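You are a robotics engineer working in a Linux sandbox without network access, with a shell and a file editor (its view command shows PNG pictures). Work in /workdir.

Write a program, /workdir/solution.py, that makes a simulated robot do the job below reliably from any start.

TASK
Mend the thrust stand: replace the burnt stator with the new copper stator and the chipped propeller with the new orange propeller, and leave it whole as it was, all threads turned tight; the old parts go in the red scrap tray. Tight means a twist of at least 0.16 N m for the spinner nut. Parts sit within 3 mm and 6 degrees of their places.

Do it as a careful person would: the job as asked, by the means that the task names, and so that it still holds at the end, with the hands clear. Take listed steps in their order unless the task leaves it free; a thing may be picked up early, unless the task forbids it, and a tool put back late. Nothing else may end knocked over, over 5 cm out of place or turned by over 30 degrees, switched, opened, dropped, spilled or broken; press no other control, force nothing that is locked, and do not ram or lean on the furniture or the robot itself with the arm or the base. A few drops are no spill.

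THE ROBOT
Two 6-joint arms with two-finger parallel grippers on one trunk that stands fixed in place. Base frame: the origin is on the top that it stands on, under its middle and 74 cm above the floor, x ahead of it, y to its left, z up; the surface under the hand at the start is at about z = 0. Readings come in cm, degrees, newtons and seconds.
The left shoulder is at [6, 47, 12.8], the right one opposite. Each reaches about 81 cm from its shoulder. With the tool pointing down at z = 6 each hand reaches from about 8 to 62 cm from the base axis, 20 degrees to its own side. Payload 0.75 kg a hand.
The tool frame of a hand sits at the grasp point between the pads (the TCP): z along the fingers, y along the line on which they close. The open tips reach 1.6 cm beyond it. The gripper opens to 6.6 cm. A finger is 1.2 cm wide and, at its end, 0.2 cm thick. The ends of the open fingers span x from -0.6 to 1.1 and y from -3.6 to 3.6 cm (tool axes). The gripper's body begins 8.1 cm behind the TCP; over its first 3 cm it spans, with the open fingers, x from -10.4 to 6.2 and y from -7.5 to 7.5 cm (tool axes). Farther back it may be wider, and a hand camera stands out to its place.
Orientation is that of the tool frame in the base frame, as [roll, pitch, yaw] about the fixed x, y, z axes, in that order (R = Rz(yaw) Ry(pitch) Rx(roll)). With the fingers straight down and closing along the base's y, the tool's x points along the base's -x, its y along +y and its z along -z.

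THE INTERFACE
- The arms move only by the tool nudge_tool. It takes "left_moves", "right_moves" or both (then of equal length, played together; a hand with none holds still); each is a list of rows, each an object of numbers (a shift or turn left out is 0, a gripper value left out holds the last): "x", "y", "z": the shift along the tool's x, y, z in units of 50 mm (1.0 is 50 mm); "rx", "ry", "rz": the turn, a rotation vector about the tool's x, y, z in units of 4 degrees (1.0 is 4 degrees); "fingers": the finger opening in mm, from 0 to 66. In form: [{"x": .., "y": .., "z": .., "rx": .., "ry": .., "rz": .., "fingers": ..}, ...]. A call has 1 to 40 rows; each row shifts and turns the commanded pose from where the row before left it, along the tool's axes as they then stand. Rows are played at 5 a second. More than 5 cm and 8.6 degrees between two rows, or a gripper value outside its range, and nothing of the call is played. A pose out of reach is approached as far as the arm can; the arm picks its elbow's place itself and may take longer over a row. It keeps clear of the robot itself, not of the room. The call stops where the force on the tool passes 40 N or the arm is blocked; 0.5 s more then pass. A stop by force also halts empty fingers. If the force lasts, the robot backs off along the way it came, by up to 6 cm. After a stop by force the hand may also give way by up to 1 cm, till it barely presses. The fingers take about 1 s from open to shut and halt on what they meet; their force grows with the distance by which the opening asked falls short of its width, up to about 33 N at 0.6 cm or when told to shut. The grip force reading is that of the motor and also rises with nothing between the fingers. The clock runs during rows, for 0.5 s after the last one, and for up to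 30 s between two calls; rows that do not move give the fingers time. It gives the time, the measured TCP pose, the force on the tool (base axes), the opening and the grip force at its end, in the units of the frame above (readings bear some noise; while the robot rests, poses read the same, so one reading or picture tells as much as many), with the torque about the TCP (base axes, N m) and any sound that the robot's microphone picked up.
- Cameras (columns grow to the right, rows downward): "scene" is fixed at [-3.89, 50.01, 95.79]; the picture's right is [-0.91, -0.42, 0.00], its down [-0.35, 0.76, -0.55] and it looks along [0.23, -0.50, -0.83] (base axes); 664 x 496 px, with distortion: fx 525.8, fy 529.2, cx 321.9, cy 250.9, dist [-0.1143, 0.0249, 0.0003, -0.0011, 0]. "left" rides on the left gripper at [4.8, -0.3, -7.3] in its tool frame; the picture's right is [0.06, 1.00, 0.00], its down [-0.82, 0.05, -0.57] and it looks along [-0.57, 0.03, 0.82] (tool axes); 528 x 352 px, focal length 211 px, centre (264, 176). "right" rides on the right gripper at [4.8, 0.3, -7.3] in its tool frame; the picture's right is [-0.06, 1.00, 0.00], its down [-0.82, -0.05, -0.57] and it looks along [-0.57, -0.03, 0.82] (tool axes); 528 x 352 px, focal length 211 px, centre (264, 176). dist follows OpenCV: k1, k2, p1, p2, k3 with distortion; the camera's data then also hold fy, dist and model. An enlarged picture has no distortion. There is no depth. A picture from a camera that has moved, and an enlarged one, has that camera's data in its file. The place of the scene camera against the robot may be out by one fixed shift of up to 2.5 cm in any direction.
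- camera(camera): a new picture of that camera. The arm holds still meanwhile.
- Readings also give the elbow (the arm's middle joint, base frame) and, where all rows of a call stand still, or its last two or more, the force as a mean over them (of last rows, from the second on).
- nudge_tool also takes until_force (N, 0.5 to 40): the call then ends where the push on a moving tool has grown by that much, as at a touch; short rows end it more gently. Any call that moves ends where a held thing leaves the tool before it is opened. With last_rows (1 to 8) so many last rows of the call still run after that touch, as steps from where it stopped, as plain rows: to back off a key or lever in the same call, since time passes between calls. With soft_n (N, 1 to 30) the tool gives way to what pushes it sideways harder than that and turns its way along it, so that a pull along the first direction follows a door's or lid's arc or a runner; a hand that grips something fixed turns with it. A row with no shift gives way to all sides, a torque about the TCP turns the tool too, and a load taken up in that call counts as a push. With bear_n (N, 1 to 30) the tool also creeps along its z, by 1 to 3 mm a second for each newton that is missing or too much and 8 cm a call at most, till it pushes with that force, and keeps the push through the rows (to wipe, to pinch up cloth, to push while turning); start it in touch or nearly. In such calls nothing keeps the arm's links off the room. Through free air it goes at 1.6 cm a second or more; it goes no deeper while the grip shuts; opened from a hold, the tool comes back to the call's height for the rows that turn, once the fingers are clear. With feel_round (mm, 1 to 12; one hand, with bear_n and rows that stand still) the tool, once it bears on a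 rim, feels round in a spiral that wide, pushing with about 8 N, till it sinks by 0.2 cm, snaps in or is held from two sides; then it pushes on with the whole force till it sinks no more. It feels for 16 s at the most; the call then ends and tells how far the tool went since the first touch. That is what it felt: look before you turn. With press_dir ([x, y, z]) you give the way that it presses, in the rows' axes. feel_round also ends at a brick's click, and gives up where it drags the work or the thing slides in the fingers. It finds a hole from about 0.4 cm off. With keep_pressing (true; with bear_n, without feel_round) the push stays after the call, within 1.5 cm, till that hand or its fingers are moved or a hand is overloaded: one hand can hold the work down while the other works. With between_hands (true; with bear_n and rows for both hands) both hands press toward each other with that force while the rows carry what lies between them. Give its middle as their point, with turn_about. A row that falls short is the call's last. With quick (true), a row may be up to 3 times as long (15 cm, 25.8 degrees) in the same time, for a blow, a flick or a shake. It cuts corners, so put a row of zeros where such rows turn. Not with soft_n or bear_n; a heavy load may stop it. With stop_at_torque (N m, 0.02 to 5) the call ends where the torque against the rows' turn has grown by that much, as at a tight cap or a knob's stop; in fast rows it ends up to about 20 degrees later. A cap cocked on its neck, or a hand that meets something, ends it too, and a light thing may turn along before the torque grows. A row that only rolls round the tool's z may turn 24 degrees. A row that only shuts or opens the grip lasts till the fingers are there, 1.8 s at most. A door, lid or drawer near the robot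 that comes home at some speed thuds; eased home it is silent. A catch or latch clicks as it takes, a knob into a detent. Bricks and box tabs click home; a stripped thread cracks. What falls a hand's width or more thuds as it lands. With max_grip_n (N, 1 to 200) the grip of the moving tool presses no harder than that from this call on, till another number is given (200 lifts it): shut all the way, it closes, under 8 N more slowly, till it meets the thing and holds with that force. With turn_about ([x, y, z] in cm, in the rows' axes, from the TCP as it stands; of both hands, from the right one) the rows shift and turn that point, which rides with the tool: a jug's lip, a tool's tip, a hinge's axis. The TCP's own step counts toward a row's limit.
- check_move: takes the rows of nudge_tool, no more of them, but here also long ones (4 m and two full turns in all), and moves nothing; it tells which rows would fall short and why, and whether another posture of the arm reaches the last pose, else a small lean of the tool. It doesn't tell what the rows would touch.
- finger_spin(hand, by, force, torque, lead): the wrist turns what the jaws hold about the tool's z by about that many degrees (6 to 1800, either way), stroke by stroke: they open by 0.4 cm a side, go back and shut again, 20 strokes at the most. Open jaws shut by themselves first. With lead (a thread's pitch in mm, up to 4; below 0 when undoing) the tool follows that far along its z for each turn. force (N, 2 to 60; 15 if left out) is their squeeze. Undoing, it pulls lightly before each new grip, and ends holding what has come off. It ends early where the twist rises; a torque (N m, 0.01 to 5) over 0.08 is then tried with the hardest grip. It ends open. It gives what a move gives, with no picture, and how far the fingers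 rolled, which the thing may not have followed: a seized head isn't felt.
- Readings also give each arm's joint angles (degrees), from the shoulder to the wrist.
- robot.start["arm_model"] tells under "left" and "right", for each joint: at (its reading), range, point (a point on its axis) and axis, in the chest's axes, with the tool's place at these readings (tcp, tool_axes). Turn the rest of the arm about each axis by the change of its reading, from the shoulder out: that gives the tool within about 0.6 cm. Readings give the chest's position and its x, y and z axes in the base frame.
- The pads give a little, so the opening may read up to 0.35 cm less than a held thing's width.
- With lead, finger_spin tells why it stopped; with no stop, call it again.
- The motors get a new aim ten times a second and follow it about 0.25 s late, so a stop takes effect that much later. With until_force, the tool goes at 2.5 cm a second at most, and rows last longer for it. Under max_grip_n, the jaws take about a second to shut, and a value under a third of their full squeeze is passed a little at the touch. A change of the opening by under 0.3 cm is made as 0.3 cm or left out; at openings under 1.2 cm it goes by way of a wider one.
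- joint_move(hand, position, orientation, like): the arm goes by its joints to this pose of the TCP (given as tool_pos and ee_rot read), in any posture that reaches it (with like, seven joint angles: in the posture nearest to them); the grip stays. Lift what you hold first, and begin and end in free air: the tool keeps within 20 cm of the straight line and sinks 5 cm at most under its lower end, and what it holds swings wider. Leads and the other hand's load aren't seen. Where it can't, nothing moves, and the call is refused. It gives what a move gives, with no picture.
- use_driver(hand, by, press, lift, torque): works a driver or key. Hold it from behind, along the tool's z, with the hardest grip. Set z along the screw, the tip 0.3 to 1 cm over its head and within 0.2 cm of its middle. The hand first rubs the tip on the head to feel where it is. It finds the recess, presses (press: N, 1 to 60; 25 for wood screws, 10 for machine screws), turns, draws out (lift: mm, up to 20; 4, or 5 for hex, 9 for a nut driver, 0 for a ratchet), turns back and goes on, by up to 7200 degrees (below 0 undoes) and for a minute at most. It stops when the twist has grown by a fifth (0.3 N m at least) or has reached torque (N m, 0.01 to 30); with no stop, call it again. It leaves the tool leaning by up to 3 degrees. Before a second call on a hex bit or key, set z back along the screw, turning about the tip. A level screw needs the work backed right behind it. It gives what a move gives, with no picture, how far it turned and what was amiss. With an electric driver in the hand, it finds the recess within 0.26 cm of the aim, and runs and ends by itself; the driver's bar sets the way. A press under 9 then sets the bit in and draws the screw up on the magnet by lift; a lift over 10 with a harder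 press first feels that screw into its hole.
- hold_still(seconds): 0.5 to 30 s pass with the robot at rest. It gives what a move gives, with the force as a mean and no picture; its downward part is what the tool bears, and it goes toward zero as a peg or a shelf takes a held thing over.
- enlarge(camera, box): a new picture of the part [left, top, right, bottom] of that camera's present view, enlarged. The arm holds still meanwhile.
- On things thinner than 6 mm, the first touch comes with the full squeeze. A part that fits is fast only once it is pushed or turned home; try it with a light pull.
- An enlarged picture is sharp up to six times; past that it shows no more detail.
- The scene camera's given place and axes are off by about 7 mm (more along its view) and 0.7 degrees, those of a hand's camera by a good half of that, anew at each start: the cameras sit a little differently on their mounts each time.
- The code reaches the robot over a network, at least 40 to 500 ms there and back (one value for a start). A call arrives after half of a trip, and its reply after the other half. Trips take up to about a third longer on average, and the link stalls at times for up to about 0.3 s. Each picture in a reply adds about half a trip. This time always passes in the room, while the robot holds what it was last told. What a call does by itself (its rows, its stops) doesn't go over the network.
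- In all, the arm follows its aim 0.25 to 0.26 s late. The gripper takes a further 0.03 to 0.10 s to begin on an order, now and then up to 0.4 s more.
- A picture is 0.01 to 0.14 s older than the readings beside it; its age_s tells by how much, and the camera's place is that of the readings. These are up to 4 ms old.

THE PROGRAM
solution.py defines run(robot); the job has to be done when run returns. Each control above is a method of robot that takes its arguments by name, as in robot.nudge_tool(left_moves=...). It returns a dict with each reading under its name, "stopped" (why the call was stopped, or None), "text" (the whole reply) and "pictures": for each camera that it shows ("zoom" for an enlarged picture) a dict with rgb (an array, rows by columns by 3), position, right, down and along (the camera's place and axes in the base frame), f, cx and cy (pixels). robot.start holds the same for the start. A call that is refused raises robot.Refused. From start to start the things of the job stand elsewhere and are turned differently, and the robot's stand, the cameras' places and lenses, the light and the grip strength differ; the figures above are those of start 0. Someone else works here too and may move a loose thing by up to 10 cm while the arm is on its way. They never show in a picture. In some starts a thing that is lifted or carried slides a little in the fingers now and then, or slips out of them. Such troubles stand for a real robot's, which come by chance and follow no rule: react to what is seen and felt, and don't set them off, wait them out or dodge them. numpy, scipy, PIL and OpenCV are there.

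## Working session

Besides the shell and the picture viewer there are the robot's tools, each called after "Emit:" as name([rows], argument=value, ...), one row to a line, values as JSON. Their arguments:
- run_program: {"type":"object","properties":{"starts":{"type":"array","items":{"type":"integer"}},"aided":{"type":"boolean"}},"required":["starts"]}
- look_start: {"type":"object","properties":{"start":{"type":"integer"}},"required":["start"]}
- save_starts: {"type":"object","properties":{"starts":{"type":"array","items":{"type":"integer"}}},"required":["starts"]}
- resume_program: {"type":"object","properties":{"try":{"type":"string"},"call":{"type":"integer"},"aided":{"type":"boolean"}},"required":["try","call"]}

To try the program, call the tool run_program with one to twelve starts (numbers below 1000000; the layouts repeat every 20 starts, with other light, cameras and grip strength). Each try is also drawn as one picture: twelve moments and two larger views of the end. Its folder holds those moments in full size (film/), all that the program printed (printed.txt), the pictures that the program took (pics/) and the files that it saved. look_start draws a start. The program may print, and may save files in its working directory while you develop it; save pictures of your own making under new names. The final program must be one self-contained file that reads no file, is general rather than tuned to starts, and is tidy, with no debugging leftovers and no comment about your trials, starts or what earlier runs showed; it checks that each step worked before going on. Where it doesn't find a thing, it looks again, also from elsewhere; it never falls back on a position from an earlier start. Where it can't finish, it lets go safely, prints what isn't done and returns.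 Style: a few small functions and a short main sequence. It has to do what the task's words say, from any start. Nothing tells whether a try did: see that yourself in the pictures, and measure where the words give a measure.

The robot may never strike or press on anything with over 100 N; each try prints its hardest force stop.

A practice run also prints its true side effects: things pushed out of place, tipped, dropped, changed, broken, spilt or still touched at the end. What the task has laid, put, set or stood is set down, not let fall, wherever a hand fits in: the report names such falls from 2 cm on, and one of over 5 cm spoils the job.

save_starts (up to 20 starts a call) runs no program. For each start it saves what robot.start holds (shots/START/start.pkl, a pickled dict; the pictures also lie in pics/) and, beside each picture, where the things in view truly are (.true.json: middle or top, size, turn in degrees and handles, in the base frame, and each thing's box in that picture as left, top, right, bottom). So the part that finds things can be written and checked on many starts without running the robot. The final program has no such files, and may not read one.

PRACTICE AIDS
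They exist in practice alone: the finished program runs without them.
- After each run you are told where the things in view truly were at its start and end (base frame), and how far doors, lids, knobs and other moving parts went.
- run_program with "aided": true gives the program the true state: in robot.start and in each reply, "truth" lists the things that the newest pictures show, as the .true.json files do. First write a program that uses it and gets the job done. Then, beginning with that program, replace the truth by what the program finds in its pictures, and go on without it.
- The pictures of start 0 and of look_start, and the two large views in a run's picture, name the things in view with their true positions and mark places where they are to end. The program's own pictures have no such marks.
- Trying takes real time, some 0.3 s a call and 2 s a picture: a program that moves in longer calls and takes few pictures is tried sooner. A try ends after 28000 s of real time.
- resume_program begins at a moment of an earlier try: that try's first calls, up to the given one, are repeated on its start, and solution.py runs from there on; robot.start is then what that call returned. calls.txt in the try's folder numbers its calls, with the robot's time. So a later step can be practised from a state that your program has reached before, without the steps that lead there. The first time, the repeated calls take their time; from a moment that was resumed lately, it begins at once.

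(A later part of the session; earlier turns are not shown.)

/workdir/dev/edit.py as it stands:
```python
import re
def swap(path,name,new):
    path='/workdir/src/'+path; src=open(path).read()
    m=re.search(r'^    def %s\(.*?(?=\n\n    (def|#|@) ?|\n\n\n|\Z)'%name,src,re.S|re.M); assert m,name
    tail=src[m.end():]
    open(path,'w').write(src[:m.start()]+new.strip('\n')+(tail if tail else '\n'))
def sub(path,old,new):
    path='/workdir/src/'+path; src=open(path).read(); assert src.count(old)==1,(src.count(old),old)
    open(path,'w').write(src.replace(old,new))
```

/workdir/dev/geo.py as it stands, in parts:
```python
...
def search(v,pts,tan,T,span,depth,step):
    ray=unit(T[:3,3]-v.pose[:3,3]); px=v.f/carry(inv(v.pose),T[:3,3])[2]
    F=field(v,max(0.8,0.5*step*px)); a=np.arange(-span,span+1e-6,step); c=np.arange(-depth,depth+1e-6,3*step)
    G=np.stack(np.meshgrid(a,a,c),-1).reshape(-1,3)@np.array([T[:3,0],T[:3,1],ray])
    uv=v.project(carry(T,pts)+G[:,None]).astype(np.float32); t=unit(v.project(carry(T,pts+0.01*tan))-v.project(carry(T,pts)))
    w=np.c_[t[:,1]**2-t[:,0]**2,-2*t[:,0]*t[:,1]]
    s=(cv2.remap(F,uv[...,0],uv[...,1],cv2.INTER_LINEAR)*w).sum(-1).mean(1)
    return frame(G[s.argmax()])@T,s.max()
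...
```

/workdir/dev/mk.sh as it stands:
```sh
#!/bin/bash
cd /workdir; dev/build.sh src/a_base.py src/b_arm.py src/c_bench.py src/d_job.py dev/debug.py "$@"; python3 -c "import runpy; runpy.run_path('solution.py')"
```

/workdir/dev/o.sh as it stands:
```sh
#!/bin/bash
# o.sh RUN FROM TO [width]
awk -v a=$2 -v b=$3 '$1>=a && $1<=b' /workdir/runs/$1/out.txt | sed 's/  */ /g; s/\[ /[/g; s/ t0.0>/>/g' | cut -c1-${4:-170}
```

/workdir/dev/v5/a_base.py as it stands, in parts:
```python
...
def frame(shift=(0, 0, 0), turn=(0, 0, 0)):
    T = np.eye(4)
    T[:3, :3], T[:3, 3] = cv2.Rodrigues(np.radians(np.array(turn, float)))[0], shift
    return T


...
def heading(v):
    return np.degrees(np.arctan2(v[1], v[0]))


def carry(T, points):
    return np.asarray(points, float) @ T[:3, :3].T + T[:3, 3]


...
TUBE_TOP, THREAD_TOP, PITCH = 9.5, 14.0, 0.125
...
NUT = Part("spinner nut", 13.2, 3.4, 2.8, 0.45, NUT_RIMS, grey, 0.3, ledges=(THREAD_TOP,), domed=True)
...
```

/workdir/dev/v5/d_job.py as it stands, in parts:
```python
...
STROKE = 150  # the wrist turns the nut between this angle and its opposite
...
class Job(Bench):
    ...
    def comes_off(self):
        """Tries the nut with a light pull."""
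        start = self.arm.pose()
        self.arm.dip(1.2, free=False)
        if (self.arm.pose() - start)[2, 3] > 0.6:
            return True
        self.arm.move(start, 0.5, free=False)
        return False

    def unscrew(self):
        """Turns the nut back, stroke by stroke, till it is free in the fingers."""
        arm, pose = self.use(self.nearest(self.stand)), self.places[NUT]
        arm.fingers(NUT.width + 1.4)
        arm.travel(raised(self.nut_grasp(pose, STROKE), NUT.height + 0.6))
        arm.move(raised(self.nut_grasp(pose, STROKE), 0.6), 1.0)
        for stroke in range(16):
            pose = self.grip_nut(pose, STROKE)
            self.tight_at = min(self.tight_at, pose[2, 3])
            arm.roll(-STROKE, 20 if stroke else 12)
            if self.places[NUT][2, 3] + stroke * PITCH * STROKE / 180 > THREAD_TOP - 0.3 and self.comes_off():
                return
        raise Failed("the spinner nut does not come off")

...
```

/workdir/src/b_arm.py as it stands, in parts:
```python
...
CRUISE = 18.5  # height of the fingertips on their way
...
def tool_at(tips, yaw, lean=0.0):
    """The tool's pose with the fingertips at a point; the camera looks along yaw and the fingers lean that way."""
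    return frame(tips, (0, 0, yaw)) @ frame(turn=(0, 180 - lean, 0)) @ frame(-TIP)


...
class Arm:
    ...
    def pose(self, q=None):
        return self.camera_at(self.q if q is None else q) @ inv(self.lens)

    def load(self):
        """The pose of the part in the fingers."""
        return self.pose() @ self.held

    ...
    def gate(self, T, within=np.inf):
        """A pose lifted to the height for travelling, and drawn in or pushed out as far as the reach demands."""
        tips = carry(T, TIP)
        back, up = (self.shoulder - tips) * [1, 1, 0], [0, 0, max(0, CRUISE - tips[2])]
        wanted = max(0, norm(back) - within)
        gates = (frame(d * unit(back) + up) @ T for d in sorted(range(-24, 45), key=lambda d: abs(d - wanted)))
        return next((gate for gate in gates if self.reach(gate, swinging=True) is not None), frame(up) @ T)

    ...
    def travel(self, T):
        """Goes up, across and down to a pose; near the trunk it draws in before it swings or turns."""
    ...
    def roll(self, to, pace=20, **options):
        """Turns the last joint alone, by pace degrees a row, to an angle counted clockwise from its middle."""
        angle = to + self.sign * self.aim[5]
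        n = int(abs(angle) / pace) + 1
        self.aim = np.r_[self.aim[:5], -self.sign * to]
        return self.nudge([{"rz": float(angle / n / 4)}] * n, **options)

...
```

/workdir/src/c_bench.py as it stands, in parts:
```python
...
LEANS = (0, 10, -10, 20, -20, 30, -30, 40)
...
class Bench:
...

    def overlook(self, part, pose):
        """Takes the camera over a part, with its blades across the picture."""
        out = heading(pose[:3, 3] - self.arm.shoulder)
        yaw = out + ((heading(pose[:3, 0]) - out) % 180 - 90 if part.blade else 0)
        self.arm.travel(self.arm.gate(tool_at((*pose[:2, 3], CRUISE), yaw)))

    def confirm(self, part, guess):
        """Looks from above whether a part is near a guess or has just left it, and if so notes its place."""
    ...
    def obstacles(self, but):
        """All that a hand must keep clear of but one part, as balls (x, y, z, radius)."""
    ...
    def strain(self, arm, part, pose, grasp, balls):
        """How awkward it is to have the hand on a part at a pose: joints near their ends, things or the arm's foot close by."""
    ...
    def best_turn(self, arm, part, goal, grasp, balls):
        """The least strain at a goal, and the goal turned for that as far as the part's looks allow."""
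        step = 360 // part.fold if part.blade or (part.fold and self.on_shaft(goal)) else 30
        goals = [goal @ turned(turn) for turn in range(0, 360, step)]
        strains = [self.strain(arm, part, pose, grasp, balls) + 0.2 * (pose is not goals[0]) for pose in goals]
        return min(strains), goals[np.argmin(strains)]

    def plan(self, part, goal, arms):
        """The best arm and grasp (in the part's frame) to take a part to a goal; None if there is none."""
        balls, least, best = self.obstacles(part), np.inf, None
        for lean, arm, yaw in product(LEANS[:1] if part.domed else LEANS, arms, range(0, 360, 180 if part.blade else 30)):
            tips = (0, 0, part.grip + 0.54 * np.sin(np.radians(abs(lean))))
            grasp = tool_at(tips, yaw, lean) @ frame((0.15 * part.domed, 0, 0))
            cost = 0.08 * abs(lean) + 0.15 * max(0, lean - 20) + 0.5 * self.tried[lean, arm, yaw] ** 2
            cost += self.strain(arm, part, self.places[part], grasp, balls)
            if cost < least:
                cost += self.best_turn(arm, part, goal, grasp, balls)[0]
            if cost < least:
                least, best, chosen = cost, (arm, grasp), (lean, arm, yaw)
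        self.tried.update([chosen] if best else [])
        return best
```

View /tmp/m.png

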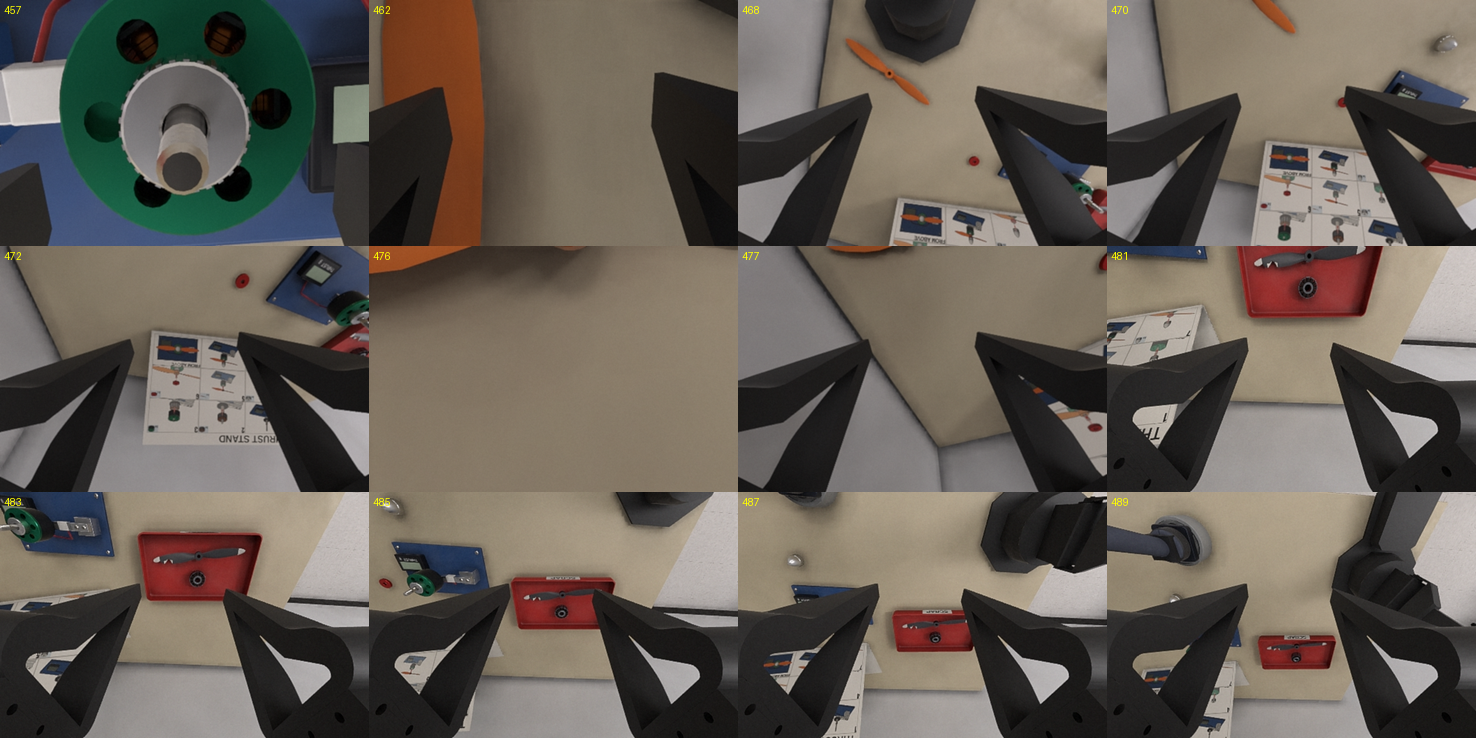

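```bash
cd /workdir; python3 - <<'E'
import sys; sys.path.insert(0,'dev')
from edit import *
swap('c_bench.py','overlook','''    def overlook(self, part, pose):
        """Takes the camera over a part, with its blades across the picture; near the arm's foot, it leans back."""
        out = heading(pose[:3, 3] - self.arm.shoulder)
        yaw = out + ((heading(pose[:3, 0]) - out) % 180 - 90 if part.blade else 0)
        gates = [self.arm.gate(tool_at((*pose[:2, 3], CRUISE), yaw, lean)) for lean in (0, -10, -20, -30)]
        self.arm.travel(min(gates, key=lambda gate: max(2, carry(inv(gate), pose[:3, 3])[0])))
''')
swap('c_bench.py','plan','''    def plan(self, part, goal, arms):
        """The best arm and grasp (in the part's frame) to take a part to a goal; None if there is none."""
        balls, least, best = self.obstacles(part), np.inf, None
        yaws = (0, 180, 30, 210, -30, 150) if part.blade else range(0, 360, 30)
        for yaw, lean, arm in product(yaws, LEANS[:1] if part.domed else LEANS, arms):
            tips = (0, 0, part.grip + 0.54 * np.sin(np.radians(abs(lean))))
            grasp = tool_at(tips, yaw, lean) @ frame((0.15 * part.domed, 0, 0))
            cost = 0.08 * abs(lean) + 0.15 * max(0, lean - 20) + 0.5 * self.tried[lean, arm, yaw] ** 2
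            cost += 0.6 * part.blade * (yaw % 180 != 0) + self.strain(arm, part, self.places[part], grasp, balls)
            if cost < least:
                cost += self.best_turn(arm, part, goal, grasp, balls)[0]
            if cost < least:
                least, best, chosen = cost, (arm, grasp), (lean, arm, yaw)
        self.tried.update([chosen] if best else [])
        return best
''')
E
dev/o.sh 019_start113 95 215 190
```

```text
 95 inspect new copper stator <[38.50 -32.00 0.00] 0.0> 1.600 -> <[38.24 -31.78 -0.11] 0.8> score 0.57 truth [37.60 -31.90 0.00] yaw -149.0 tilt 0
 95 > put_aside spinner nut t=
 95 > unscrew t=
 102 roll 150 -> True q6 -149.7 at <[35.72 1.84 13.92] 152.6 t0.2> gap 4.20 F [1.8, -4.6, -2.1] M 0.02
 103 inspect spinner nut <[35.62 2.08 13.20] 0.2> 0.600 0.600 -> <[35.68 2.18 13.00] 0.2> score 0.57 truth [35.00 2.00 13.20] yaw -90.0 tilt 0
 104 settle <[35.59 2.22 15.10] 153.5> 0.250 0.100 -> None miss [0.04 0.01 0.12] tilt 0.3 F [2.7, -3.0, -1.5]
 105 shut_on spinner nut -> None at <[35.87 2.11 13.43] 153.8 t0.3> gap 2.52 F [3.3, -7.2, 0.1] M 0.04
 106 roll -150 12 -> True q6 149.3 at <[35.67 1.96 13.51] 91.9 t0.6> gap 2.48 F [3.0, -6.9, 0.5] M -0.06
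 108 roll 150 -> True q6 -149.4 at <[35.99 2.23 13.65] 153.3 t0.4> gap 4.18 F [8.1, -11.8, 3.2] M 0.01
 109 inspect spinner nut <[35.68 2.18 13.00] 0.2> 0.600 0.600 -> <[35.68 2.21 13.07] 0.2> score 0.53 truth [35.00 2.00 13.30] yaw -155.0 tilt 0
 113 settle <[35.59 2.25 15.17] 153.5> 0.250 0.100 -> None miss [-0.08 -0.05 -0.20] tilt 0.5 F [-2.9, 3.0, 0.5]
 114 shut_on spinner nut -> None at <[35.76 2.13 13.31] 153.5 t0.5> gap 2.67 F [-7.4, 10.7, -0.6] M -0.02
 115 roll -150 20 -> True q6 149.2 at <[35.68 2.03 13.40] 92.0 t0.2> gap 2.65 F [-0.2, 2.4, 8.6] M -0.05
 117 roll 150 -> True q6 -149.4 at <[35.85 1.93 13.39] 153.1 t0.4> gap 4.17 F [1.2, -2.4, 3.0] M 0.04
 118 inspect spinner nut <[35.68 2.21 13.07] 0.2> 0.600 0.600 -> <[35.66 2.22 13.16] 0.2> score 0.55 truth [35.00 2.00 13.40] yaw 144.0 tilt 0
 119 settle <[35.57 2.26 15.26] 153.5> 0.250 0.100 -> None miss [0.08 0.04 -0.22] tilt 0.3 F [-3.7, 6.8, -2.8]
 120 shut_on spinner nut -> None at <[35.81 2.11 13.37] 153.6 t0.4> gap 2.64 F [-1.6, 2.3, 1.5] M -0.06
 121 roll -150 20 -> True q6 149.2 at <[35.68 1.83 13.44] 91.7 t0.6> gap 2.50 F [6.9, -9.3, 7.4] M -0.04
 123 roll 150 -> True q6 -149.3 at <[35.79 2.13 13.50] 153.2 t0.2> gap 4.20 F [2.5, -4.2, 2.6] M 0.0
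 124 inspect spinner nut <[35.66 2.22 13.16] 0.2> 0.600 0.600 -> <[35.66 2.21 13.23] 0.2> score 0.58 truth [35.00 2.00 13.50] yaw 72.0 tilt 0
 126 settle <[35.57 2.25 15.33] 153.5> 0.250 0.100 -> None miss [-0.03 -0.08 0.06] tilt 0.1 F [1.6, -2.0, -2.9]
 127 shut_on spinner nut -> None at <[35.80 2.12 13.79] 153.6 t0.2> gap 2.65 F [1.2, 0.9, -5.8] M -0.03
 128 roll -150 20 -> True q6 149.2 at <[35.67 1.96 13.93] 91.8 t0.8> gap 2.62 F [-1.1, 0.6, -2.4] M -0.02
 130 roll 150 -> True q6 -149.5 at <[35.82 2.12 14.16] 153.0 t0.6> gap 4.22 F [8.8, -13.0, 3.2] M 0.0
 131 inspect spinner nut <[35.66 2.21 13.23] 0.2> 0.600 0.600 -> <[35.67 2.22 13.39] 0.2> score 0.54 truth [35.00 2.00 13.60] yaw 15.0 tilt 0
 133 settle <[35.59 2.26 15.49] 153.5> 0.250 0.100 -> None miss [0.08 0.02 0.24] tilt 0.5 F [1.1, -1.6, 2.1]
 134 shut_on spinner nut -> None at <[35.82 2.12 13.99] 153.4 t0.3> gap 2.67 F [-5.9, 8.3, 0.3] M 0.02
 135 roll -150 20 -> True q6 149.6 at <[35.67 1.94 14.04] 92.2 t0.8> gap 2.65 F [4.7, -6.4, 10.7] M -0.06
 137 roll 150 -> True q6 -149.1 at <[35.91 2.14 13.82] 153.5 t0.2> gap 4.17 F [-4.0, 4.0, -1.2] M -0.02
 138 inspect spinner nut <[35.67 2.22 13.39] 0.2> 0.600 0.600 -> <[35.65 2.20 13.47] 0.2> score 0.57 truth [35.00 2.00 13.70] yaw -50.0 tilt 0
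 139 settle <[35.56 2.24 15.57] 153.5> 0.250 0.100 -> None miss [0.01 0.05 -0.03] tilt 0.2 F [-7.1, 11.5, -3.3]
 140 shut_on spinner nut -> None at <[35.76 2.14 13.88] 153.6 t0.3> gap 2.48 F [-7.4, 10.6, -0.7] M -0.05
 141 roll -150 20 -> True q6 149.1 at <[35.66 2.04 13.95] 91.7 t0.4> gap 2.48 F [-2.8, 5.1, 5.4] M -0.03
 143 comes_off -> False at <[35.65 2.04 13.96] 91.9 t0.4> gap 2.48 F [3.0, -2.5, 6.6] M -0.03
 145 roll 150 -> True q6 -149.3 at <[35.91 2.21 13.90] 153.3 t0.3> gap 4.18 F [-6.5, 10.6, -4.0] M -0.02
 146 inspect spinner nut <[35.65 2.20 13.47] 0.2> 0.600 0.600 -> <[35.66 2.19 13.61] 0.2> score 0.56 truth [35.00 2.00 13.80] yaw -111.0 tilt 0
 149 settle <[35.57 2.23 15.71] 153.5> 0.250 0.100 -> None miss [-0.01 0.01 0.14] tilt 0.2 F [7.8, -10.8, 2.2]
 150 shut_on spinner nut -> None at <[35.75 2.13 14.38] 153.4 t0.3> gap 2.67 F [5.1, -8.0, -0.3] M -0.03
 151 roll -150 20 -> True q6 149.2 at <[35.67 2.02 14.51] 91.8 t0.9> gap 2.65 F [2.0, -3.7, -0.3] M -0.01
 153 comes_off -> False at <[35.66 2.03 14.52] 92.1 t1.1> gap 2.65 F [3.4, -4.6, -8.0] M 0.05
 155 roll 150 -> True q6 -149.0 at <[35.96 2.21 15.03] 153.6 t1.1> gap 4.15 F [8.8, -12.5, 3.8] M 0.0
 156 inspect spinner nut <[35.66 2.19 13.61] 0.2> 0.600 0.600 -> <[35.68 2.20 13.71] 0.2> score 0.54 truth [35.00 2.00 13.90] yaw -169.0 tilt 0
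 160 settle <[35.59 2.24 15.81] 153.5> 0.250 0.100 -> None miss [-0.06 -0.02 -0.11] tilt 0.3 F [3.4, -5.2, -0.2]
 161 shut_on spinner nut -> None at <[35.91 2.11 14.08] 153.7 t0.6> gap 2.65 F [4.4, -5.4, 0.5] M 0.02
 162 roll -150 20 -> True q6 149.7 at <[35.65 1.91 14.14] 92.3 t0.8> gap 2.64 F [0.5, -0.2, -0.5] M 0.02
 164 comes_off -> False at <[35.68 1.95 14.59] 92.6 t1.4> gap 2.64 F [1.5, 0.2, 2.0] M 0.0
 166 roll 150 -> True q6 -149.1 at <[35.94 2.11 14.30] 153.6 t0.8> gap 4.23 F [-3.7, 6.7, -2.0] M -0.02
 167 inspect spinner nut <[35.68 2.20 13.71] 0.2> 0.600 0.600 -> <[35.66 2.19 13.73] 0.2> score 0.55 truth [35.00 2.00 13.90] yaw 126.0 tilt 0
 169 settle <[35.57 2.23 15.83] 153.5> 0.250 0.100 -> None miss [0.03 0.08 -0.17] tilt 0.4 F [-7.0, 11.2, -4.7]
 170 shut_on spinner nut -> None at <[35.83 2.09 13.89] 153.6 t0.3> gap 2.52 F [3.8, -5.8, 7.3] M -0.03
 171 ! roll Lost('the spinner nut has slipped from the fingers')
 171 ! unscrew Lost('the spinner nut has slipped from the fingers')
 171 > find_again spinner nut t=333.1
 176 inspect spinner nut <[35.62 2.08 13.20] 0.2> 0.500 0.500 -> <[35.62 2.15 13.74] 0.2> score 0.59 truth [35.00 2.00 13.90] yaw 80.0 tilt 0
 176 confirm_on_shaft spinner nut -> True 
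 176 > unscrew t=
 182 roll 150 -> True q6 -149.6 at <[35.79 2.08 13.48] 152.9 t0.7> gap 4.15 F [3.2, -4.5, -0.8] M 0.06
 183 inspect spinner nut <[35.62 2.08 13.20] 0.2> 0.600 0.600 -> <[35.67 2.22 13.71] 0.2> score 0.56 truth [35.00 2.00 13.90] yaw 80.0 tilt 0
 185 settle <[35.58 2.26 15.81] 153.5> 0.250 0.100 -> None miss [0.03 -0.03 -0.03] tilt 0.3 F [0.7, -0.9, -4.9]
 186 shut_on spinner nut -> None at <[35.80 2.09 14.36] 153.7 t0.5> gap 2.55 F [-4.1, 6.2, -11.3] M 0.01
 187 roll -150 12 -> True q6 149.5 at <[35.60 1.91 14.79] 92.0 t1.0> gap 2.53 F [3.8, -5.6, 0.2] M -0.01
 189 roll 150 -> True q6 -149.4 at <[35.84 2.13 14.83] 153.1 t0.8> gap 4.23 F [3.3, -5.7, 0.3] M 0.0
 190 inspect spinner nut <[35.67 2.22 13.71] 0.2> 0.600 0.600 -> <[35.69 2.24 13.75] 0.2> score 0.53 truth [35.00 2.00 13.90] yaw 24.0 tilt 0
 193 settle <[35.60 2.29 15.85] 153.6> 0.250 0.100 -> None miss [-0.02 -0.01 -0.05] tilt 0.2 F [2.0, -3.0, 3.7]
 194 shut_on spinner nut -> None at <[35.80 2.14 14.10] 153.7 t0.2> gap 2.69 F [-0.6, -1.4, 7.2] M 0.01
 195 roll -150 20 -> True q6 149.1 at <[35.70 1.95 14.08] 91.6 t0.5> gap 2.69 F [5.7, -6.7, 13.2] M -0.04
 197 roll 150 -> True q6 -149.7 at <[35.89 2.19 13.79] 152.8 t0.5> gap 4.18 F [-3.6, 4.9, -1.7] M 0.0
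 198 inspect spinner nut <[35.69 2.24 13.75] 0.2> 0.600 0.600 -> <[35.66 2.16 13.73] 0.2> score 0.55 truth [35.00 2.00 13.90] yaw -39.0 tilt 0
 200 settle <[35.57 2.20 15.83] 153.5> 0.250 0.100 -> None miss [-0.01 -0.05 -0.19] tilt 0.3 F [9.0, -12.6, 2.1]
 201 shut_on spinner nut -> None at <[35.81 2.11 14.20] 153.4 t0.2> gap 2.58 F [-0.8, 2.9, -0.8] M -0.02
 202 roll -150 20 -> True q6 149.6 at <[35.59 1.85 14.32] 92.1 t0.4> gap 2.48 F [7.2, -8.3, 3.4] M -0.01
 204 roll 150 -> True q6 -149.9 at <[35.72 1.98 14.28] 152.4 t0.2> gap 4.18 F [3.2, -4.8, 0.4] M 0.02
 205 inspect spinner nut <[35.66 2.16 13.73] 0.2> 0.600 0.600 -> <[35.69 2.19 13.74] 0.2> score 0.55 truth [35.00 2.00 13.90] yaw -111.0 tilt 0
 208 settle <[35.60 2.23 15.84] 153.5> 0.250 0.100 -> None miss [0.00 -0.02 0.06] tilt 0.5 F [2.4, -3.7, -0.7]
 209 shut_on spinner nut -> None at <[35.89 2.04 14.45] 153.5 t0.7> gap 2.67 F [8.1, -13.1, 1.9] M 0.01
 210 roll -150 20 -> True q6 149.9 at <[35.64 1.79 14.74] 92.5 t1.2> gap 2.67 F [7.5, -10.1, 3.1] M 0.01
 212 roll 150 -> True q6 -149.4 at <[35.82 2.04 14.45] 153.2 t0.8> gap 4.17 F [1.2, -0.7, -2.9] M 0.03
 213 inspect spinner nut <[35.69 2.19 13.74] 0.2> 0.600 0.600 -> <[35.66 2.27 13.71] 0.2> score 0.59 truth [35.00 2.00 13.90] yaw -176.0 tilt 0
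 215 settle <[35.57 2.31 15.81] 153.6> 0.250 0.100 -> None miss [-0.03 -0.01 0.05] tilt 0.2 F [-8.6, 12.2, -4.4]
```

```bash
cd /workdir; dev/o.sh 019_start113 215 240 170; for r in runs/019_* runs/017_*; do echo -n "${r#runs/} "; awk '/> unscrew/{on=1} /> set_down/{if(on) exit} on' $r/out.txt | python3 -c "
import sys,re
o=''
for l in sys.stdin:
    if 'inspect spinner' in l:
        m=re.search(r'truth \[\s*\S+\s+\S+\s+(\S+)\]',l); o+=' '+m.group(1)[1:4]
    if 'shut_on' in l and 'gap' in l: o+='g'+re.search(r'gap (\S+)',l).group(1)[2:]
    if 'comes_off' in l: o+='T' if 'True' in l else 'F'
    if '!' in l: o+='!'
print(o)"; done
```

```text
 215 settle <[35.57 2.31 15.81] 153.6> 0.250 0.100 -> None miss [-0.03 -0.01 0.05] tilt 0.2 F [-8.6, 12.2, -4.4]
 216 shut_on spinner nut -> None at <[35.80 2.17 14.21] 153.4 t0.2> gap 2.60 F [-2.0, 3.4, 3.8] M -0.03
 217 roll -150 20 -> True q6 149.5 at <[35.71 1.95 14.17] 92.1 t0.5> gap 2.48 F [4.6, -5.0, 9.5] M -0.02
 219 roll 150 -> True q6 -149.0 at <[35.89 2.12 13.98] 153.5 t0.2> gap 4.18 F [3.5, -3.6, 3.7] M -0.01
 220 inspect spinner nut <[35.66 2.27 13.71] 0.2> 0.600 0.600 -> <[35.70 2.19 13.71] 0.2> score 0.55 truth [35.00 2.00 13.90] yaw 114.0 tilt 0
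 221 settle <[35.61 2.24 15.81] 153.6> 0.250 0.100 -> None miss [0.05 -0.06 0.11] tilt 0.3 F [-3.9, 6.3, -2.0]
 222 shut_on spinner nut -> None at <[35.88 2.05 14.26] 153.7 t0.3> gap 2.67 F [0.3, 0.1, 4.6] M -0.01
 223 roll -150 20 -> True q6 149.2 at <[35.70 1.88 14.27] 91.8 t0.4> gap 2.67 F [-2.3, 2.2, 1.8] M -0.03
 225 comes_off -> False at <[35.64 1.92 14.70] 92.1 t0.9> gap 2.67 F [1.5, -1.8, 3.7] M -0.01
 227 roll 150 -> True q6 -149.1 at <[35.88 2.07 14.33] 153.4 t0.2> gap 4.17 F [-5.7, 8.3, -2.9] M 0.02
 228 inspect spinner nut <[35.70 2.19 13.71] 0.2> 0.600 0.600 -> <[35.67 2.19 13.71] 0.2> score 0.57 truth [35.00 2.00 13.90] yaw 51.0 tilt 0
 231 settle <[35.58 2.23 15.81] 153.5> 0.250 0.100 -> None miss [-0.04 -0.02 0.11] tilt 0.2 F [-0.6, 1.4, -3.0]
 232 shut_on spinner nut -> None at <[35.84 2.10 14.36] 153.6 t0.5> gap 2.62 F [-0.3, 1.5, -0.4] M -0.01
 233 roll -150 20 -> True q6 149.6 at <[35.67 1.92 14.42] 92.1 t0.9> gap 2.57 F [-1.1, 1.8, -4.1] M -0.02
 234 comes_off -> True at <[35.62 1.98 15.32] 92.2 t1.9> gap 2.57 F [2.9, -5.4, -1.5] M -0.01
 236 inspect spinner nut <[35.67 2.08 14.81] -61.1 t1.9> 0.700 0.900 3.000 -> <[35.66 2.19 14.80] -61.1 t2.5> score 0.63 truth [34.90 2.00 15.00] yaw -13.0 tilt 2
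 236 > set_down free_spot t=
 236 free_spot spinner nut -> <[22.00 2.00 0.00] 0.0> 
 240 still_free <[22.00 2.00 0.00] 0.0> -> True 
019_start113  3.2g52 3.3g67 3.4g64 3.5g65 3.6g67 3.7g48F 3.8g67F 3.9g65F 3.9g52!! 3.9 3.9g55 3.9g69 3.9g58 3.9g67 3.9g60 3.9g67F 3.9g62T 5.0
019_start114  3.2g67 3.3g67 3.4g67 3.5g67 3.6g52 3.7g67F 3.8g67F 3.9g52T 5.2
019_start121  3.2g69 3.3g62 3.4g66 3.5g66 3.6g64 3.7g69F 3.8g50F 3.9g66T 5.0
019_start122  3.2g66 3.3g66 3.4g59 3.5g62 3.6g69 3.7g59F 3.8g66F 3.9g66T 5.3
019_start123  3.2g60 3.3g66 3.4g68 3.5g56 3.6g63 3.7g68F 3.8g62F 3.9g64T 5.3
019_start124  3.2g48 3.3g66 3.4g66 3.5g48 3.6g66 3.7g66F 3.8g62F 3.9g69T 5.2
019_start125  3.2g67 3.3g61 3.4g67 3.5g67 3.6g61 3.7g61F 3.8g67F 3.9g67T 5.3
019_start126  3.2g60 3.3g66 3.4g66 3.5g49 3.6g66 3.7g66F 3.8g49F 3.9g66T 5.3
019_start127  3.2g66 3.3g67 3.4g58 3.5g69 3.6g62 3.7g67F 3.8g64F 3.9g62T 5.0
019_start128  3.2g68 3.3g64 3.4g63 3.5g68 3.6g65 3.7g50F 3.8g67F 3.9g67F 3.9g67T 5.3
019_start133 
019_start134  3.2g69 3.3g66 3.4g66 3.5g55 3.6g62 3.7g69F 3.8g55F 3.9g66T 4.9
017_start100  3.2g67 3.3g64 3.4g54 3.5g67 3.6g64 3.7g60F 3.8g67F 3.9g57T 5.3
017_start104  3.2g50 3.3g65 3.4g65 3.5g65 3.6g65 3.7g61F 3.8g69F 3.9g61T 5.2
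017_start106  3.2g58 3.3g64 3.4g67 3.5g55 3.6g64 3.7g67F 3.8g55F 3.9g67T 5.1
017_start112  3.2g55 3.3g69 3.4g49 3.5g69 3.6g52 3.7g69F 3.8g52F 3.9g66T 5.2
017_start113  3.2g52 3.3g67 3.4g64 3.5g65 3.6g65 3.7g53F 3.8g69F 3.9g60F 3.9g65T 5.1
017_start114  3.2g67 3.3g64 3.4g67 3.5g64 3.6g55 3.7g67F 3.8g64F 3.9g52T 5.2
017_start115  3.2g67 3.3g60 3.4g64 3.5g67 3.6g54 3.7g67F 3.8g64F 3.9g54T 4.8
017_start116  3.2g69 3.2g66 3.4g66 3.5g59 3.6g69 3.7g59F 3.8g66F 3.9g62T 4.8
017_start117  3.2g68 3.3g63 3.4g63 3.5g68 3.6g49 3.7g65F 3.8g68F 3.9g51F 3.9g65T 5.5
017_start118  3.2g67 3.3g58 3.4g65 3.5g67 3.6g65 3.7g65F 3.8g67F 3.9g58T 5.2
017_start119  3.2g67 3.3g57 3.4g64 3.5g67 3.6g51 3.7g64F 3.8g67F 3.9g64F 3.9g67T 5.1
017_start120  3.2g69 3.3g58 3.4g62 3.5g69 3.6g58 3.7g65F 3.8g69F 3.9g48T 5.3
```

```bash
cd /workdir; cat runs/019_start113/printed.txt | head -30; python3 - <<'E'
import pickle
L=pickle.load(open('/workdir/runs/019_start113/log.pkl','rb'))
for i in range(168,174):
    n,k,r=L[i]; print(i,n,{a:(len(b) if isinstance(b,list) else b) for a,b in k.items()},r.get('stopped'),[r.get('left_'+x) for x in ('tool_pos','ee_rot','force','moment','finger_gap','grip_force','joint angles')], r.get('time_s'))
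print(L[171][2]['text'][:900])
E
ls runs/019_start113/pics | sed -n '1,400p' | grep png | tr '\n' ' ' | cut -c900-1700
```

```text
   [call 171 nudge_tool stopped: stopped in row 8 (left hand): the force on the tool passed its limit at 48 N (the readings are from after the stop); the commanded pose is now the measured one]
Trying again: the spinner nut has slipped from the fingers
Trying again: the red prop washer has been moved
   [call 701 nudge_tool stopped: stopped in row 19 (left hand): the torque grew by the amount asked; the commanded pose is now the measured one]
   [call 708 nudge_tool stopped: stopped in row 5 (left hand): the torque grew by the amount asked; the commanded pose is now the measured one]
The thrust stand is mended.
168 nudge_tool {'left_moves': 2} None [[35.07, 2.49, 16.27], [179.4, 0.8, -25.4], [-2.8, 4.2, -1.3], [-0.04, 0.04, -0.03], 4.23, 0.1, [56.5, 39.1, 0.0, 43.4, 0.9, 97.8, -148.8]] 327.9
169 nudge_tool {'left_moves': 2} None [[35.01, 2.55, 15.86], [179.9, 1.5, -25.4], [-7.0, 11.2, -4.7], [-0.14, -0.1, 0.0], 4.23, 0.0, [56.5, 39.7, 0.0, 43.2, 0.9, 98.4, -148.8]] 329.1
170 nudge_tool {'left_moves': 2} None [[35.02, 2.44, 15.73], [179.9, 1.3, -25.5], [3.8, -5.8, 7.3], [0.01, 0.16, -0.03], 2.52, 33.2, [56.6, 39.8, 0.0, 43.2, 0.8, 98.1, -148.8]] 330.9
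171 nudge_tool {'left_moves': 15} stopped in row 8 (left hand): the force on the tool passed its limit at 48 N (the readings are from after the stop); the commanded pose is now the measured one [[35.48, 4.49, 15.77], [-177.1, -4.5, 84.6], [-1.7, 6.1, -0.7], [0.05, 0.05, -0.03], 0.0, 25.6, [55.5, 39.9, 0.0, 43.2, -0.7, 102.2, -39.9]] 333.1
172 nudge_tool {'left_moves': 2} None [[35.5, 4.52, 15.72], [-177.1, -4.5, 84.4], [-2.7, 4.4, -1.8], [-0.12, 0.02, -0.01], 4.44, 0.0, [55.5, 39.9, 0.0, 43.3, -0.7, 102.2, -40.1]] 335.4
173 nudge_tool {'left_moves': 3} None [[35.44, 4.17, 17.9], [-177.4, -3.5, 84.1], [-7.8, 12.2, -6.2], [-0.14, -0.11, 0.04], 4.44, 0.0, [55.6, 40.9, 0.0, 37.0, -0.4, 106.4, -40.3]] 336.8
time_s: 333.1
left_tool_pos: [35.48, 4.49, 15.77]
left_ee_rot: [-177.1, -4.5, 84.6]
left_force: [-1.7, 6.1, -0.7]
left_moment: [0.05, 0.05, -0.03]
left_finger_gap: 0.0
left_grip_force: 25.6
left_joint angles: [55.5, 39.9, 0.0, 43.2, -0.7, 102.2, -39.9]
left_elbow: [19.5, 27.41, 32.02]
right_tool_pos: [31.72, -38.46, 26.11]
right_ee_rot: [-176.8, 3.2, 177.1]
right_force: [-0.4, 0.6, 0.0]
right_moment: [0.02, 0.01, -0.04]
right_finger_gap: 6.6
right_grip_force: 0.1
right_joint angles: [21.5, -17.5, 0.0, 102.1, -4.2, 93.9, 24.1]
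right_elbow: [2.9, -48.19, 43.2]
left joints allow a turn about the tool's z of: [130.0, -210.0]
chest position: [-0.01, -0.01, 12.82]
chest axes: [[1.0, -0.0001, 0.0], [0.0001, 1.0, 0.0], [0.0, 0.0, 1.0]]
stops so far: 1, the hardest at 48 N
stopped in row 8 (left hand): the force on the tool passed its limit at 48 N (the readings are from after the stop); the comm
t.png 311_zoom.png 316_zoom.png 321_zoom.png 330_zoom.png 333_left.png 336_zoom.png 341_zoom.png 342_zoom.png 348_zoom.png 356_zoom.png 359_left.png 362_zoom.png 367_zoom.png 373_zoom.png 385_zoom.png 391_left.png 394_zoom.png 399_zoom.png 404_zoom.png 410_zoom.png 413_left.png 416_zoom.png 421_zoom.png 428_zoom.png 430_zoom.png 434_zoom.png 438_zoom.png 439_zoom.png 476_zoom.png 482_zoom.png 484_zoom.png 490_zoom.png 494_zoom.png 495_zoom.png 517_zoom.png 524_zoom.png 526_zoom.png 535_zoom.png 539_zoom.png 540_zoom.png 553_zoom.png 560_zoom.png 561_zoom.png 563_zoom.png 564_zoom.png 572_zoom.png 573_zoom.png 579_zoom.png 580_zoom.png 583_zoom.png 584_zoom.png 585_zoom.png 586_zoom.png 635_zoom.png 636_zoom.png 642_zoom.png 649_left.png 651_left.png 653_left.png 656_zoom.png 660_zoom.png 66
```

```bash
cd /workdir; cat > /tmp/t5.py <<'E'
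import pickle,glob,re,numpy as np
T={}
for d in sorted(glob.glob('/workdir/runs/01[679]_*')):
    L=pickle.load(open(d+'/log.pkl','rb')); z=None; phase='off'
    for l in open(d+'/out.txt'):
        if 'inspect spinner' in l:
            m=re.search(r'truth \[\s*\S+\s+\S+\s+(\S+)\]',l); z=float(m.group(1)) if m else None
        if '> screw_on' in l: phase='on'
        if 'comes_off' in l and '!' not in l:
            n=int(l.split()[0]); ok='True' in l; i=n if ok else n-1
            side='left' if 'left_moves' in L[i][1] else 'right'
            a,b=L[i-1][2],L[i][2]
            T.setdefault((phase,z if phase=='off' else 0,ok),[]).append((round(b[side+'_tool_pos'][2]-a[side+'_tool_pos'][2],2),round(b[side+'_force'][2])))
for k in sorted(T): print(k,sorted(T[k]))
E
python3 /tmp/t5.py
```

```text
('off', 13.7, False) [(-0.05, -5), (-0.03, -18), (-0.01, -22), (-0.01, -2), (-0.01, -1), (-0.01, 0), (0.0, -18), (0.0, -14), (0.0, -14), (0.0, -11), (0.0, -10), (0.0, 0), (0.01, -19), (0.01, -15), (0.01, -14), (0.01, -13), (0.01, -9), (0.01, -9), (0.01, -7), (0.02, -18), (0.02, -13), (0.02, -12), (0.02, -11), (0.02, -5), (0.02, -4), (0.02, -3), (0.03, -21), (0.03, -16), (0.03, -8), (0.03, -8), (0.03, -6), (0.03, 0), (0.04, -18), (0.04, -15)]
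('off', 13.8, False) [(-0.05, -11), (-0.02, -3), (-0.01, -9), (-0.01, -1), (0.0, -14), (0.0, -13), (0.0, -11), (0.0, -10), (0.0, -10), (0.0, -9), (0.0, -9), (0.01, -17), (0.01, -14), (0.01, -9), (0.01, -9), (0.01, -7), (0.01, 0), (0.02, -18), (0.02, -16), (0.02, -12), (0.02, -12), (0.02, -10), (0.02, -10), (0.02, -6), (0.02, -2), (0.02, 0), (0.02, 2), (0.03, -18), (0.03, -10), (0.03, -9), (0.03, -8), (0.04, -13), (0.04, -11), (0.08, -1)]
('off', 13.9, False) [(0.26, -4), (0.3, 1), (0.36, -2), (0.43, -3), (0.47, 1), (0.52, -3), (0.52, -1), (0.55, -3), (0.55, -1)]
('off', 13.9, True) [(0.62, -1), (0.63, 1), (0.66, -4), (0.68, -2), (0.71, -4), (0.74, 1), (0.76, -2), (0.79, -1), (0.8, 1), (0.82, 2), (0.88, -2), (0.88, 1), (0.9, -1), (0.95, 0), (0.99, -2), (1.02, -1), (1.02, 2), (1.06, 0), (1.08, -3), (1.08, 0), (1.13, -1), (1.13, -1), (1.14, -2), (1.14, 2), (1.14, 4), (1.2, 1), (1.23, 0), (1.26, -1), (1.26, 2), (1.27, -1), (1.3, 1), (1.3, 1), (1.32, 1), (1.49, 3)]
('on', 0, False) [(-0.05, -17), (-0.03, -16), (-0.03, -10), (-0.02, -12), (-0.01, -15), (-0.01, -11), (-0.01, -11), (-0.01, -10), (0.01, -20), (0.01, -16), (0.01, -12), (0.01, -10), (0.02, -25), (0.02, -12), (0.02, -5), (0.03, -18), (0.03, -15), (0.03, -15), (0.03, -14), (0.03, -12), (0.03, -12), (0.03, -4), (0.03, -3), (0.03, -3), (0.04, -19), (0.04, -18), (0.04, -16), (0.04, -15), (0.04, -11)]
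('on', 0, True) [(0.83, -2), (0.85, 3), (0.99, -3), (1.08, -2), (1.09, -1), (1.12, -1), (1.13, 0), (1.17, -4)]
```

```bash
cd /workdir; for r in runs/019_* runs/017_* runs/016_*; do awk -v r=${r#runs/} '/> start_thread/{on=1} /start_thread ->/{on=0} on && (/enter/||/roll/||/comes_off/){printf "%s ", $0; if(/comes_off/) print r}' $r/out.txt | python3 -c "
import sys,re
for l in sys.stdin:
    l=re.sub(r'\s+',' ',l)
    m=re.search(r'-> (\w+) depth (\[.*?\]) F (\S+).*?roll.*?at <\[(.*?)\].*?F (\[.*?\]) M (\S+).*comes_off -> (\w+).* (\S+) $',l)
    print(m.group(8)[4:],m.group(7),m.group(2),m.group(3),m.group(4).split()[-1],m.group(5)) if m else print('?',l[:100])
"; done
```

```text
start113 False [-0.04 -0.08 -0.25] 1.7 14.15 [0.4, -0.6, 7.5]
start121 False [ 0.01 -0.01 -0.44] -0.9 13.76 [0.7, 1.6, 7.6]
start122 False [ 0.08 0.02 -0.59] 8.6 13.75 [-0.2, -2.4, 13.1]
start123 False [ 0.02 0.02 -0.56] 8.6 14.07 [-2.7, 3.0, 6.3]
start124 True [-0.06 0.21 -0.32] 12.2 14.23 [1.7, -6.6, 11.9]
start124 True [ 0.16 0.08 -0.38] 10.8 14.22 [-0.4, -2.7, 10.5]
start124 False [-0.00 0.06 -0.38] 10.6 13.64 [0.8, -7.4, 7.1]
start125 False [-0.02 0.00 -0.45] 4.9 13.91 [-2.1, -5.4, 4.6]
start126 False [ 0.05 -0.02 -0.67] -0.4 13.88 [0.3, -1.9, 7.7]
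start127 False [ 0.10 -0.01 -0.35] 12.3 13.91 [0.3, 1.3, 10.2]
start128 False [-0.04 -0.00 -0.61] -0.3 13.86 [-4.5, -6.7, 0.8]
start134 True [ 0.05 0.15 -0.41] 2.0 14.45 [-1.4, -3.2, 3.8]
start134 True [ 0.05 0.14 -0.39] 2.1 14.47 [-1.6, -3.8, 4.8]
start134 False [-0.07 0.00 -0.56] 3.5 13.98 [2.9, 3.4, 13.5]
start100 False [-0.01 0.04 -0.47] 4.9 13.86 [-3.1, -5.6, 6.1]
start104 False [-0.01 0.02 -0.45] 6.5 13.85 [0.2, -4.8, 11.0]
start106 False [ 0.03 -0.12 -0.32] 4.2 13.96 [-7.1, 10.6, -1.0]
start112 False [ 0.09 -0.16 -0.51] 12.2 14.09 [2.1, -3.8, 8.5]
start115 False [ 0.01 0.00 -0.47] 8.0 13.94 [-3.2, -7.7, 12.7]
start116 True [ 0.06 0.04 -0.43] 5.8 14.27 [2.7, 3.4, 13.0]
start116 True [ 0.11 0.05 -0.40] -2.5 14.26 [0.6, -0.7, 5.3]
start116 True [-0.07 0.23 -0.40] 0.7 14.26 [4.3, 5.5, 11.4]
start116 False [-0.16 -0.02 -0.73] 3.9 13.81 [-4.1, -7.3, -0.4]
start117 False [-0.05 0.03 -0.48] 7.3 13.91 [0.3, -1.0, 8.8]
start118 False [-0.08 0.01 -0.66] 14.7 13.91 [0.7, 0.2, 5.8]
start119 False [ 0.03 0.09 -0.33] 4.5 13.70 [3.3, 3.4, 13.2]
start120 False [ 0.07 0.17 -0.13] 8.6 14.14 [-4.6, -7.9, 5.3]
start101 False [ 0.02 0.22 -0.38] 1.6 13.95 [-6.3, -9.3, 1.7]
start102 True [-0.02 -0.10 -0.30] 6.0 14.23 [1.9, -3.9, 9.6]
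start102 False [ 0.02 0.05 -0.56] 5.7 13.85 [-2.3, 1.2, 6.4]
start103 False [ 0.04 0.10 -0.66] -1.6 13.83 [-3.0, 4.0, 5.4]
start105 False [ 0.07 0.09 -0.45] 4.5 13.88 [-4.7, -9.0, 6.0]
start107 False [-0.05 0.05 -0.58] 7.1 14.15 [-5.8, -9.1, 5.1]
start108 False [-0.04 0.04 -0.45] 6.1 13.83 [-4.6, -6.6, 4.2]
start109 False [-0.01 -0.01 -0.48] 5.4 14.03 [-3.5, -4.5, 0.5]
start110 False [-0.09 0.01 -0.67] 7.4 13.76 [1.3, -0.1, 11.4]
start111 False [ 0.08 0.03 -0.51] -1.3 13.70 [-1.6, 2.6, 6.0]
```

```bash
cd /workdir; python3 - <<'E'
import sys; sys.path.insert(0,'dev')
from edit import *
sub('d_job.py','(self.arm.pose() - start)[2, 3] > 0.6','(self.arm.pose() - start)[2, 3] > 0.2')
sub('d_job.py','if self.places[NUT][2, 3] + stroke * PITCH * STROKE / 180 > THREAD_TOP - 0.3 and self.comes_off():','if max(pose[2, 3] - self.tight_at, stroke * PITCH * STROKE / 180) > 0.5 and self.comes_off():')
E
for r in runs/01[679]_*; do echo "${r#runs/}: $(grep -h 'Trying again' $r/printed.txt | sed 's/Trying again: the //; s/ from the fingers//; s/has been //' | tr '\n' ';')"; done; grep -h -B4 -m1 'slipped' runs/01[679]_*/out.txt | grep -E 'shut_on|slipped' | sed 's/  */ /g' | cut -c1-120
```

```text
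016_start100: 
016_start101: 
016_start102: 
016_start103: 
016_start104: 
016_start105: 
016_start106: 
016_start107: 
016_start108: 
016_start109: 
016_start110: 
016_start111: 
017_start100: 
017_start104: 
017_start106: 
017_start112: 
017_start113: 
017_start114: 
017_start115: 
017_start116: 
017_start117: 
017_start118: 
017_start119: 
017_start120: 
019_start113: spinner nut has slipped;red prop washer moved;
019_start114: motor bell has slipped;new orange propeller moved;
019_start121: 
019_start122: 
019_start123: 
019_start124: 
019_start125: 
019_start126: 
019_start127: 
019_start128: new copper stator moved;
019_start133: 
019_start134: new orange propeller moved;
 325 shut_on new copper stator -> None at <[ 41.04 -34.61 0.72] -23.0 t0.1> gap 4.09 F [4.0, 1.6, 11.2] M 0.0
 328 ! slide_on Lost('the new copper stator has slipped from the fingers')
 455 shut_on red prop washer -> None at <[ 25.50 -26.81 0.52] -89.7 t20.9> gap 2.67 F [3.8, 3.6, 1.2] M 0.08
 458 ! slide_on Lost('the red prop washer has slipped from the fingers')
 170 shut_on spinner nut -> None at <[ 35.83 2.09 13.89] 153.6 t0.3> gap 2.52 F [3.8, -5.8, 7.3] M -0.03
 171 ! roll Lost('the spinner nut has slipped from the fingers')
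 281 ! set_down Lost('the motor bell has slipped from the fingers')
```

```bash
cd /workdir; for r in runs/01[2-7]_*; do x=$(grep -h 'Lost(' $r/out.txt 2>/dev/null | sed "s/.*Lost('//; s/')//; s/ from the fingers//" | uniq | tr '\n' ';'); [ -n "$x" ] && echo "${r#runs/}: $x"; done; dev/o.sh 019_start114 268 300 170
```

```text
016_start100: the fingers have missed the spinner nut;
016_start101: the new copper stator has slipped;
016_start104: the new copper stator has not stayed on the shaft;
016_start107: the new orange propeller has not stayed on the shaft;
017_start100: the red prop washer has slipped;
017_start114: the fingers have missed the new orange propeller;
 273 settle <[29.67 -3.13 9.98] -0.1> -> None miss [0.05 0.02 -0.08] tilt 0.9 F [4.5, 8.7, 0.5]
 274 shut_on motor bell -> None at <[29.32 -3.24 8.27] 0.3 t0.4> gap 5.13 F [-1.5, -2.0, 0.2] M 0.02
 276 inspect motor bell <[29.23 -3.46 15.46] -0.2 t0.5> 0.700 0.900 3.000 -> <[29.25 -3.45 15.57] -0.8 t0.2> score 0.74 truth [29.90 -3.20 15.65] yaw -90.0 tilt 0
 276 > set_down free_spot t=
 276 free_spot motor bell -> <[15.50 -18.00 0.00] 0.0> 
 279 still_free <[15.50 -18.00 0.00] 0.0> -> True 
 281 ! set_down Lost('the motor bell has slipped from the fingers')
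 281 > find_again motor bell t=477.9
 291 > find motor bell (view, view, view) t=
 291 sightings motor bell (view, view, view) <[15.24 -18.24 0.00] 0.0> -> (<[16.00 -16.00 0.00] 0.0>) 
 294 inspect motor bell <[16.00 -16.00 0.00] 0.0> 1.600 -> <[15.77 -16.19 -0.04] 2.7> score 0.70 truth [16.30 -16.10 0.05] yaw -87.0 tilt 0
 294 free_spot motor bell -> <[15.50 -18.00 0.00] 0.0> 
 294 plan motor bell <[15.50 -18.00 0.00] 0.0> (left, right) -> (right, <[0.12 0.22 3.25] 60.0>) 
 297 inspect motor bell <[15.77 -16.19 -0.04] 2.7> 1.200 -> <[15.70 -16.29 -0.05] 2.5> score 0.74 truth [16.30 -16.10 0.05] yaw -87.0 tilt 0
 299 inspect motor bell <[15.70 -16.29 -0.05] 2.5> 0.500 -> <[15.69 -16.31 -0.05] 2.1> score 0.76 truth [16.30 -16.10 0.05] yaw -87.0 tilt 0
```

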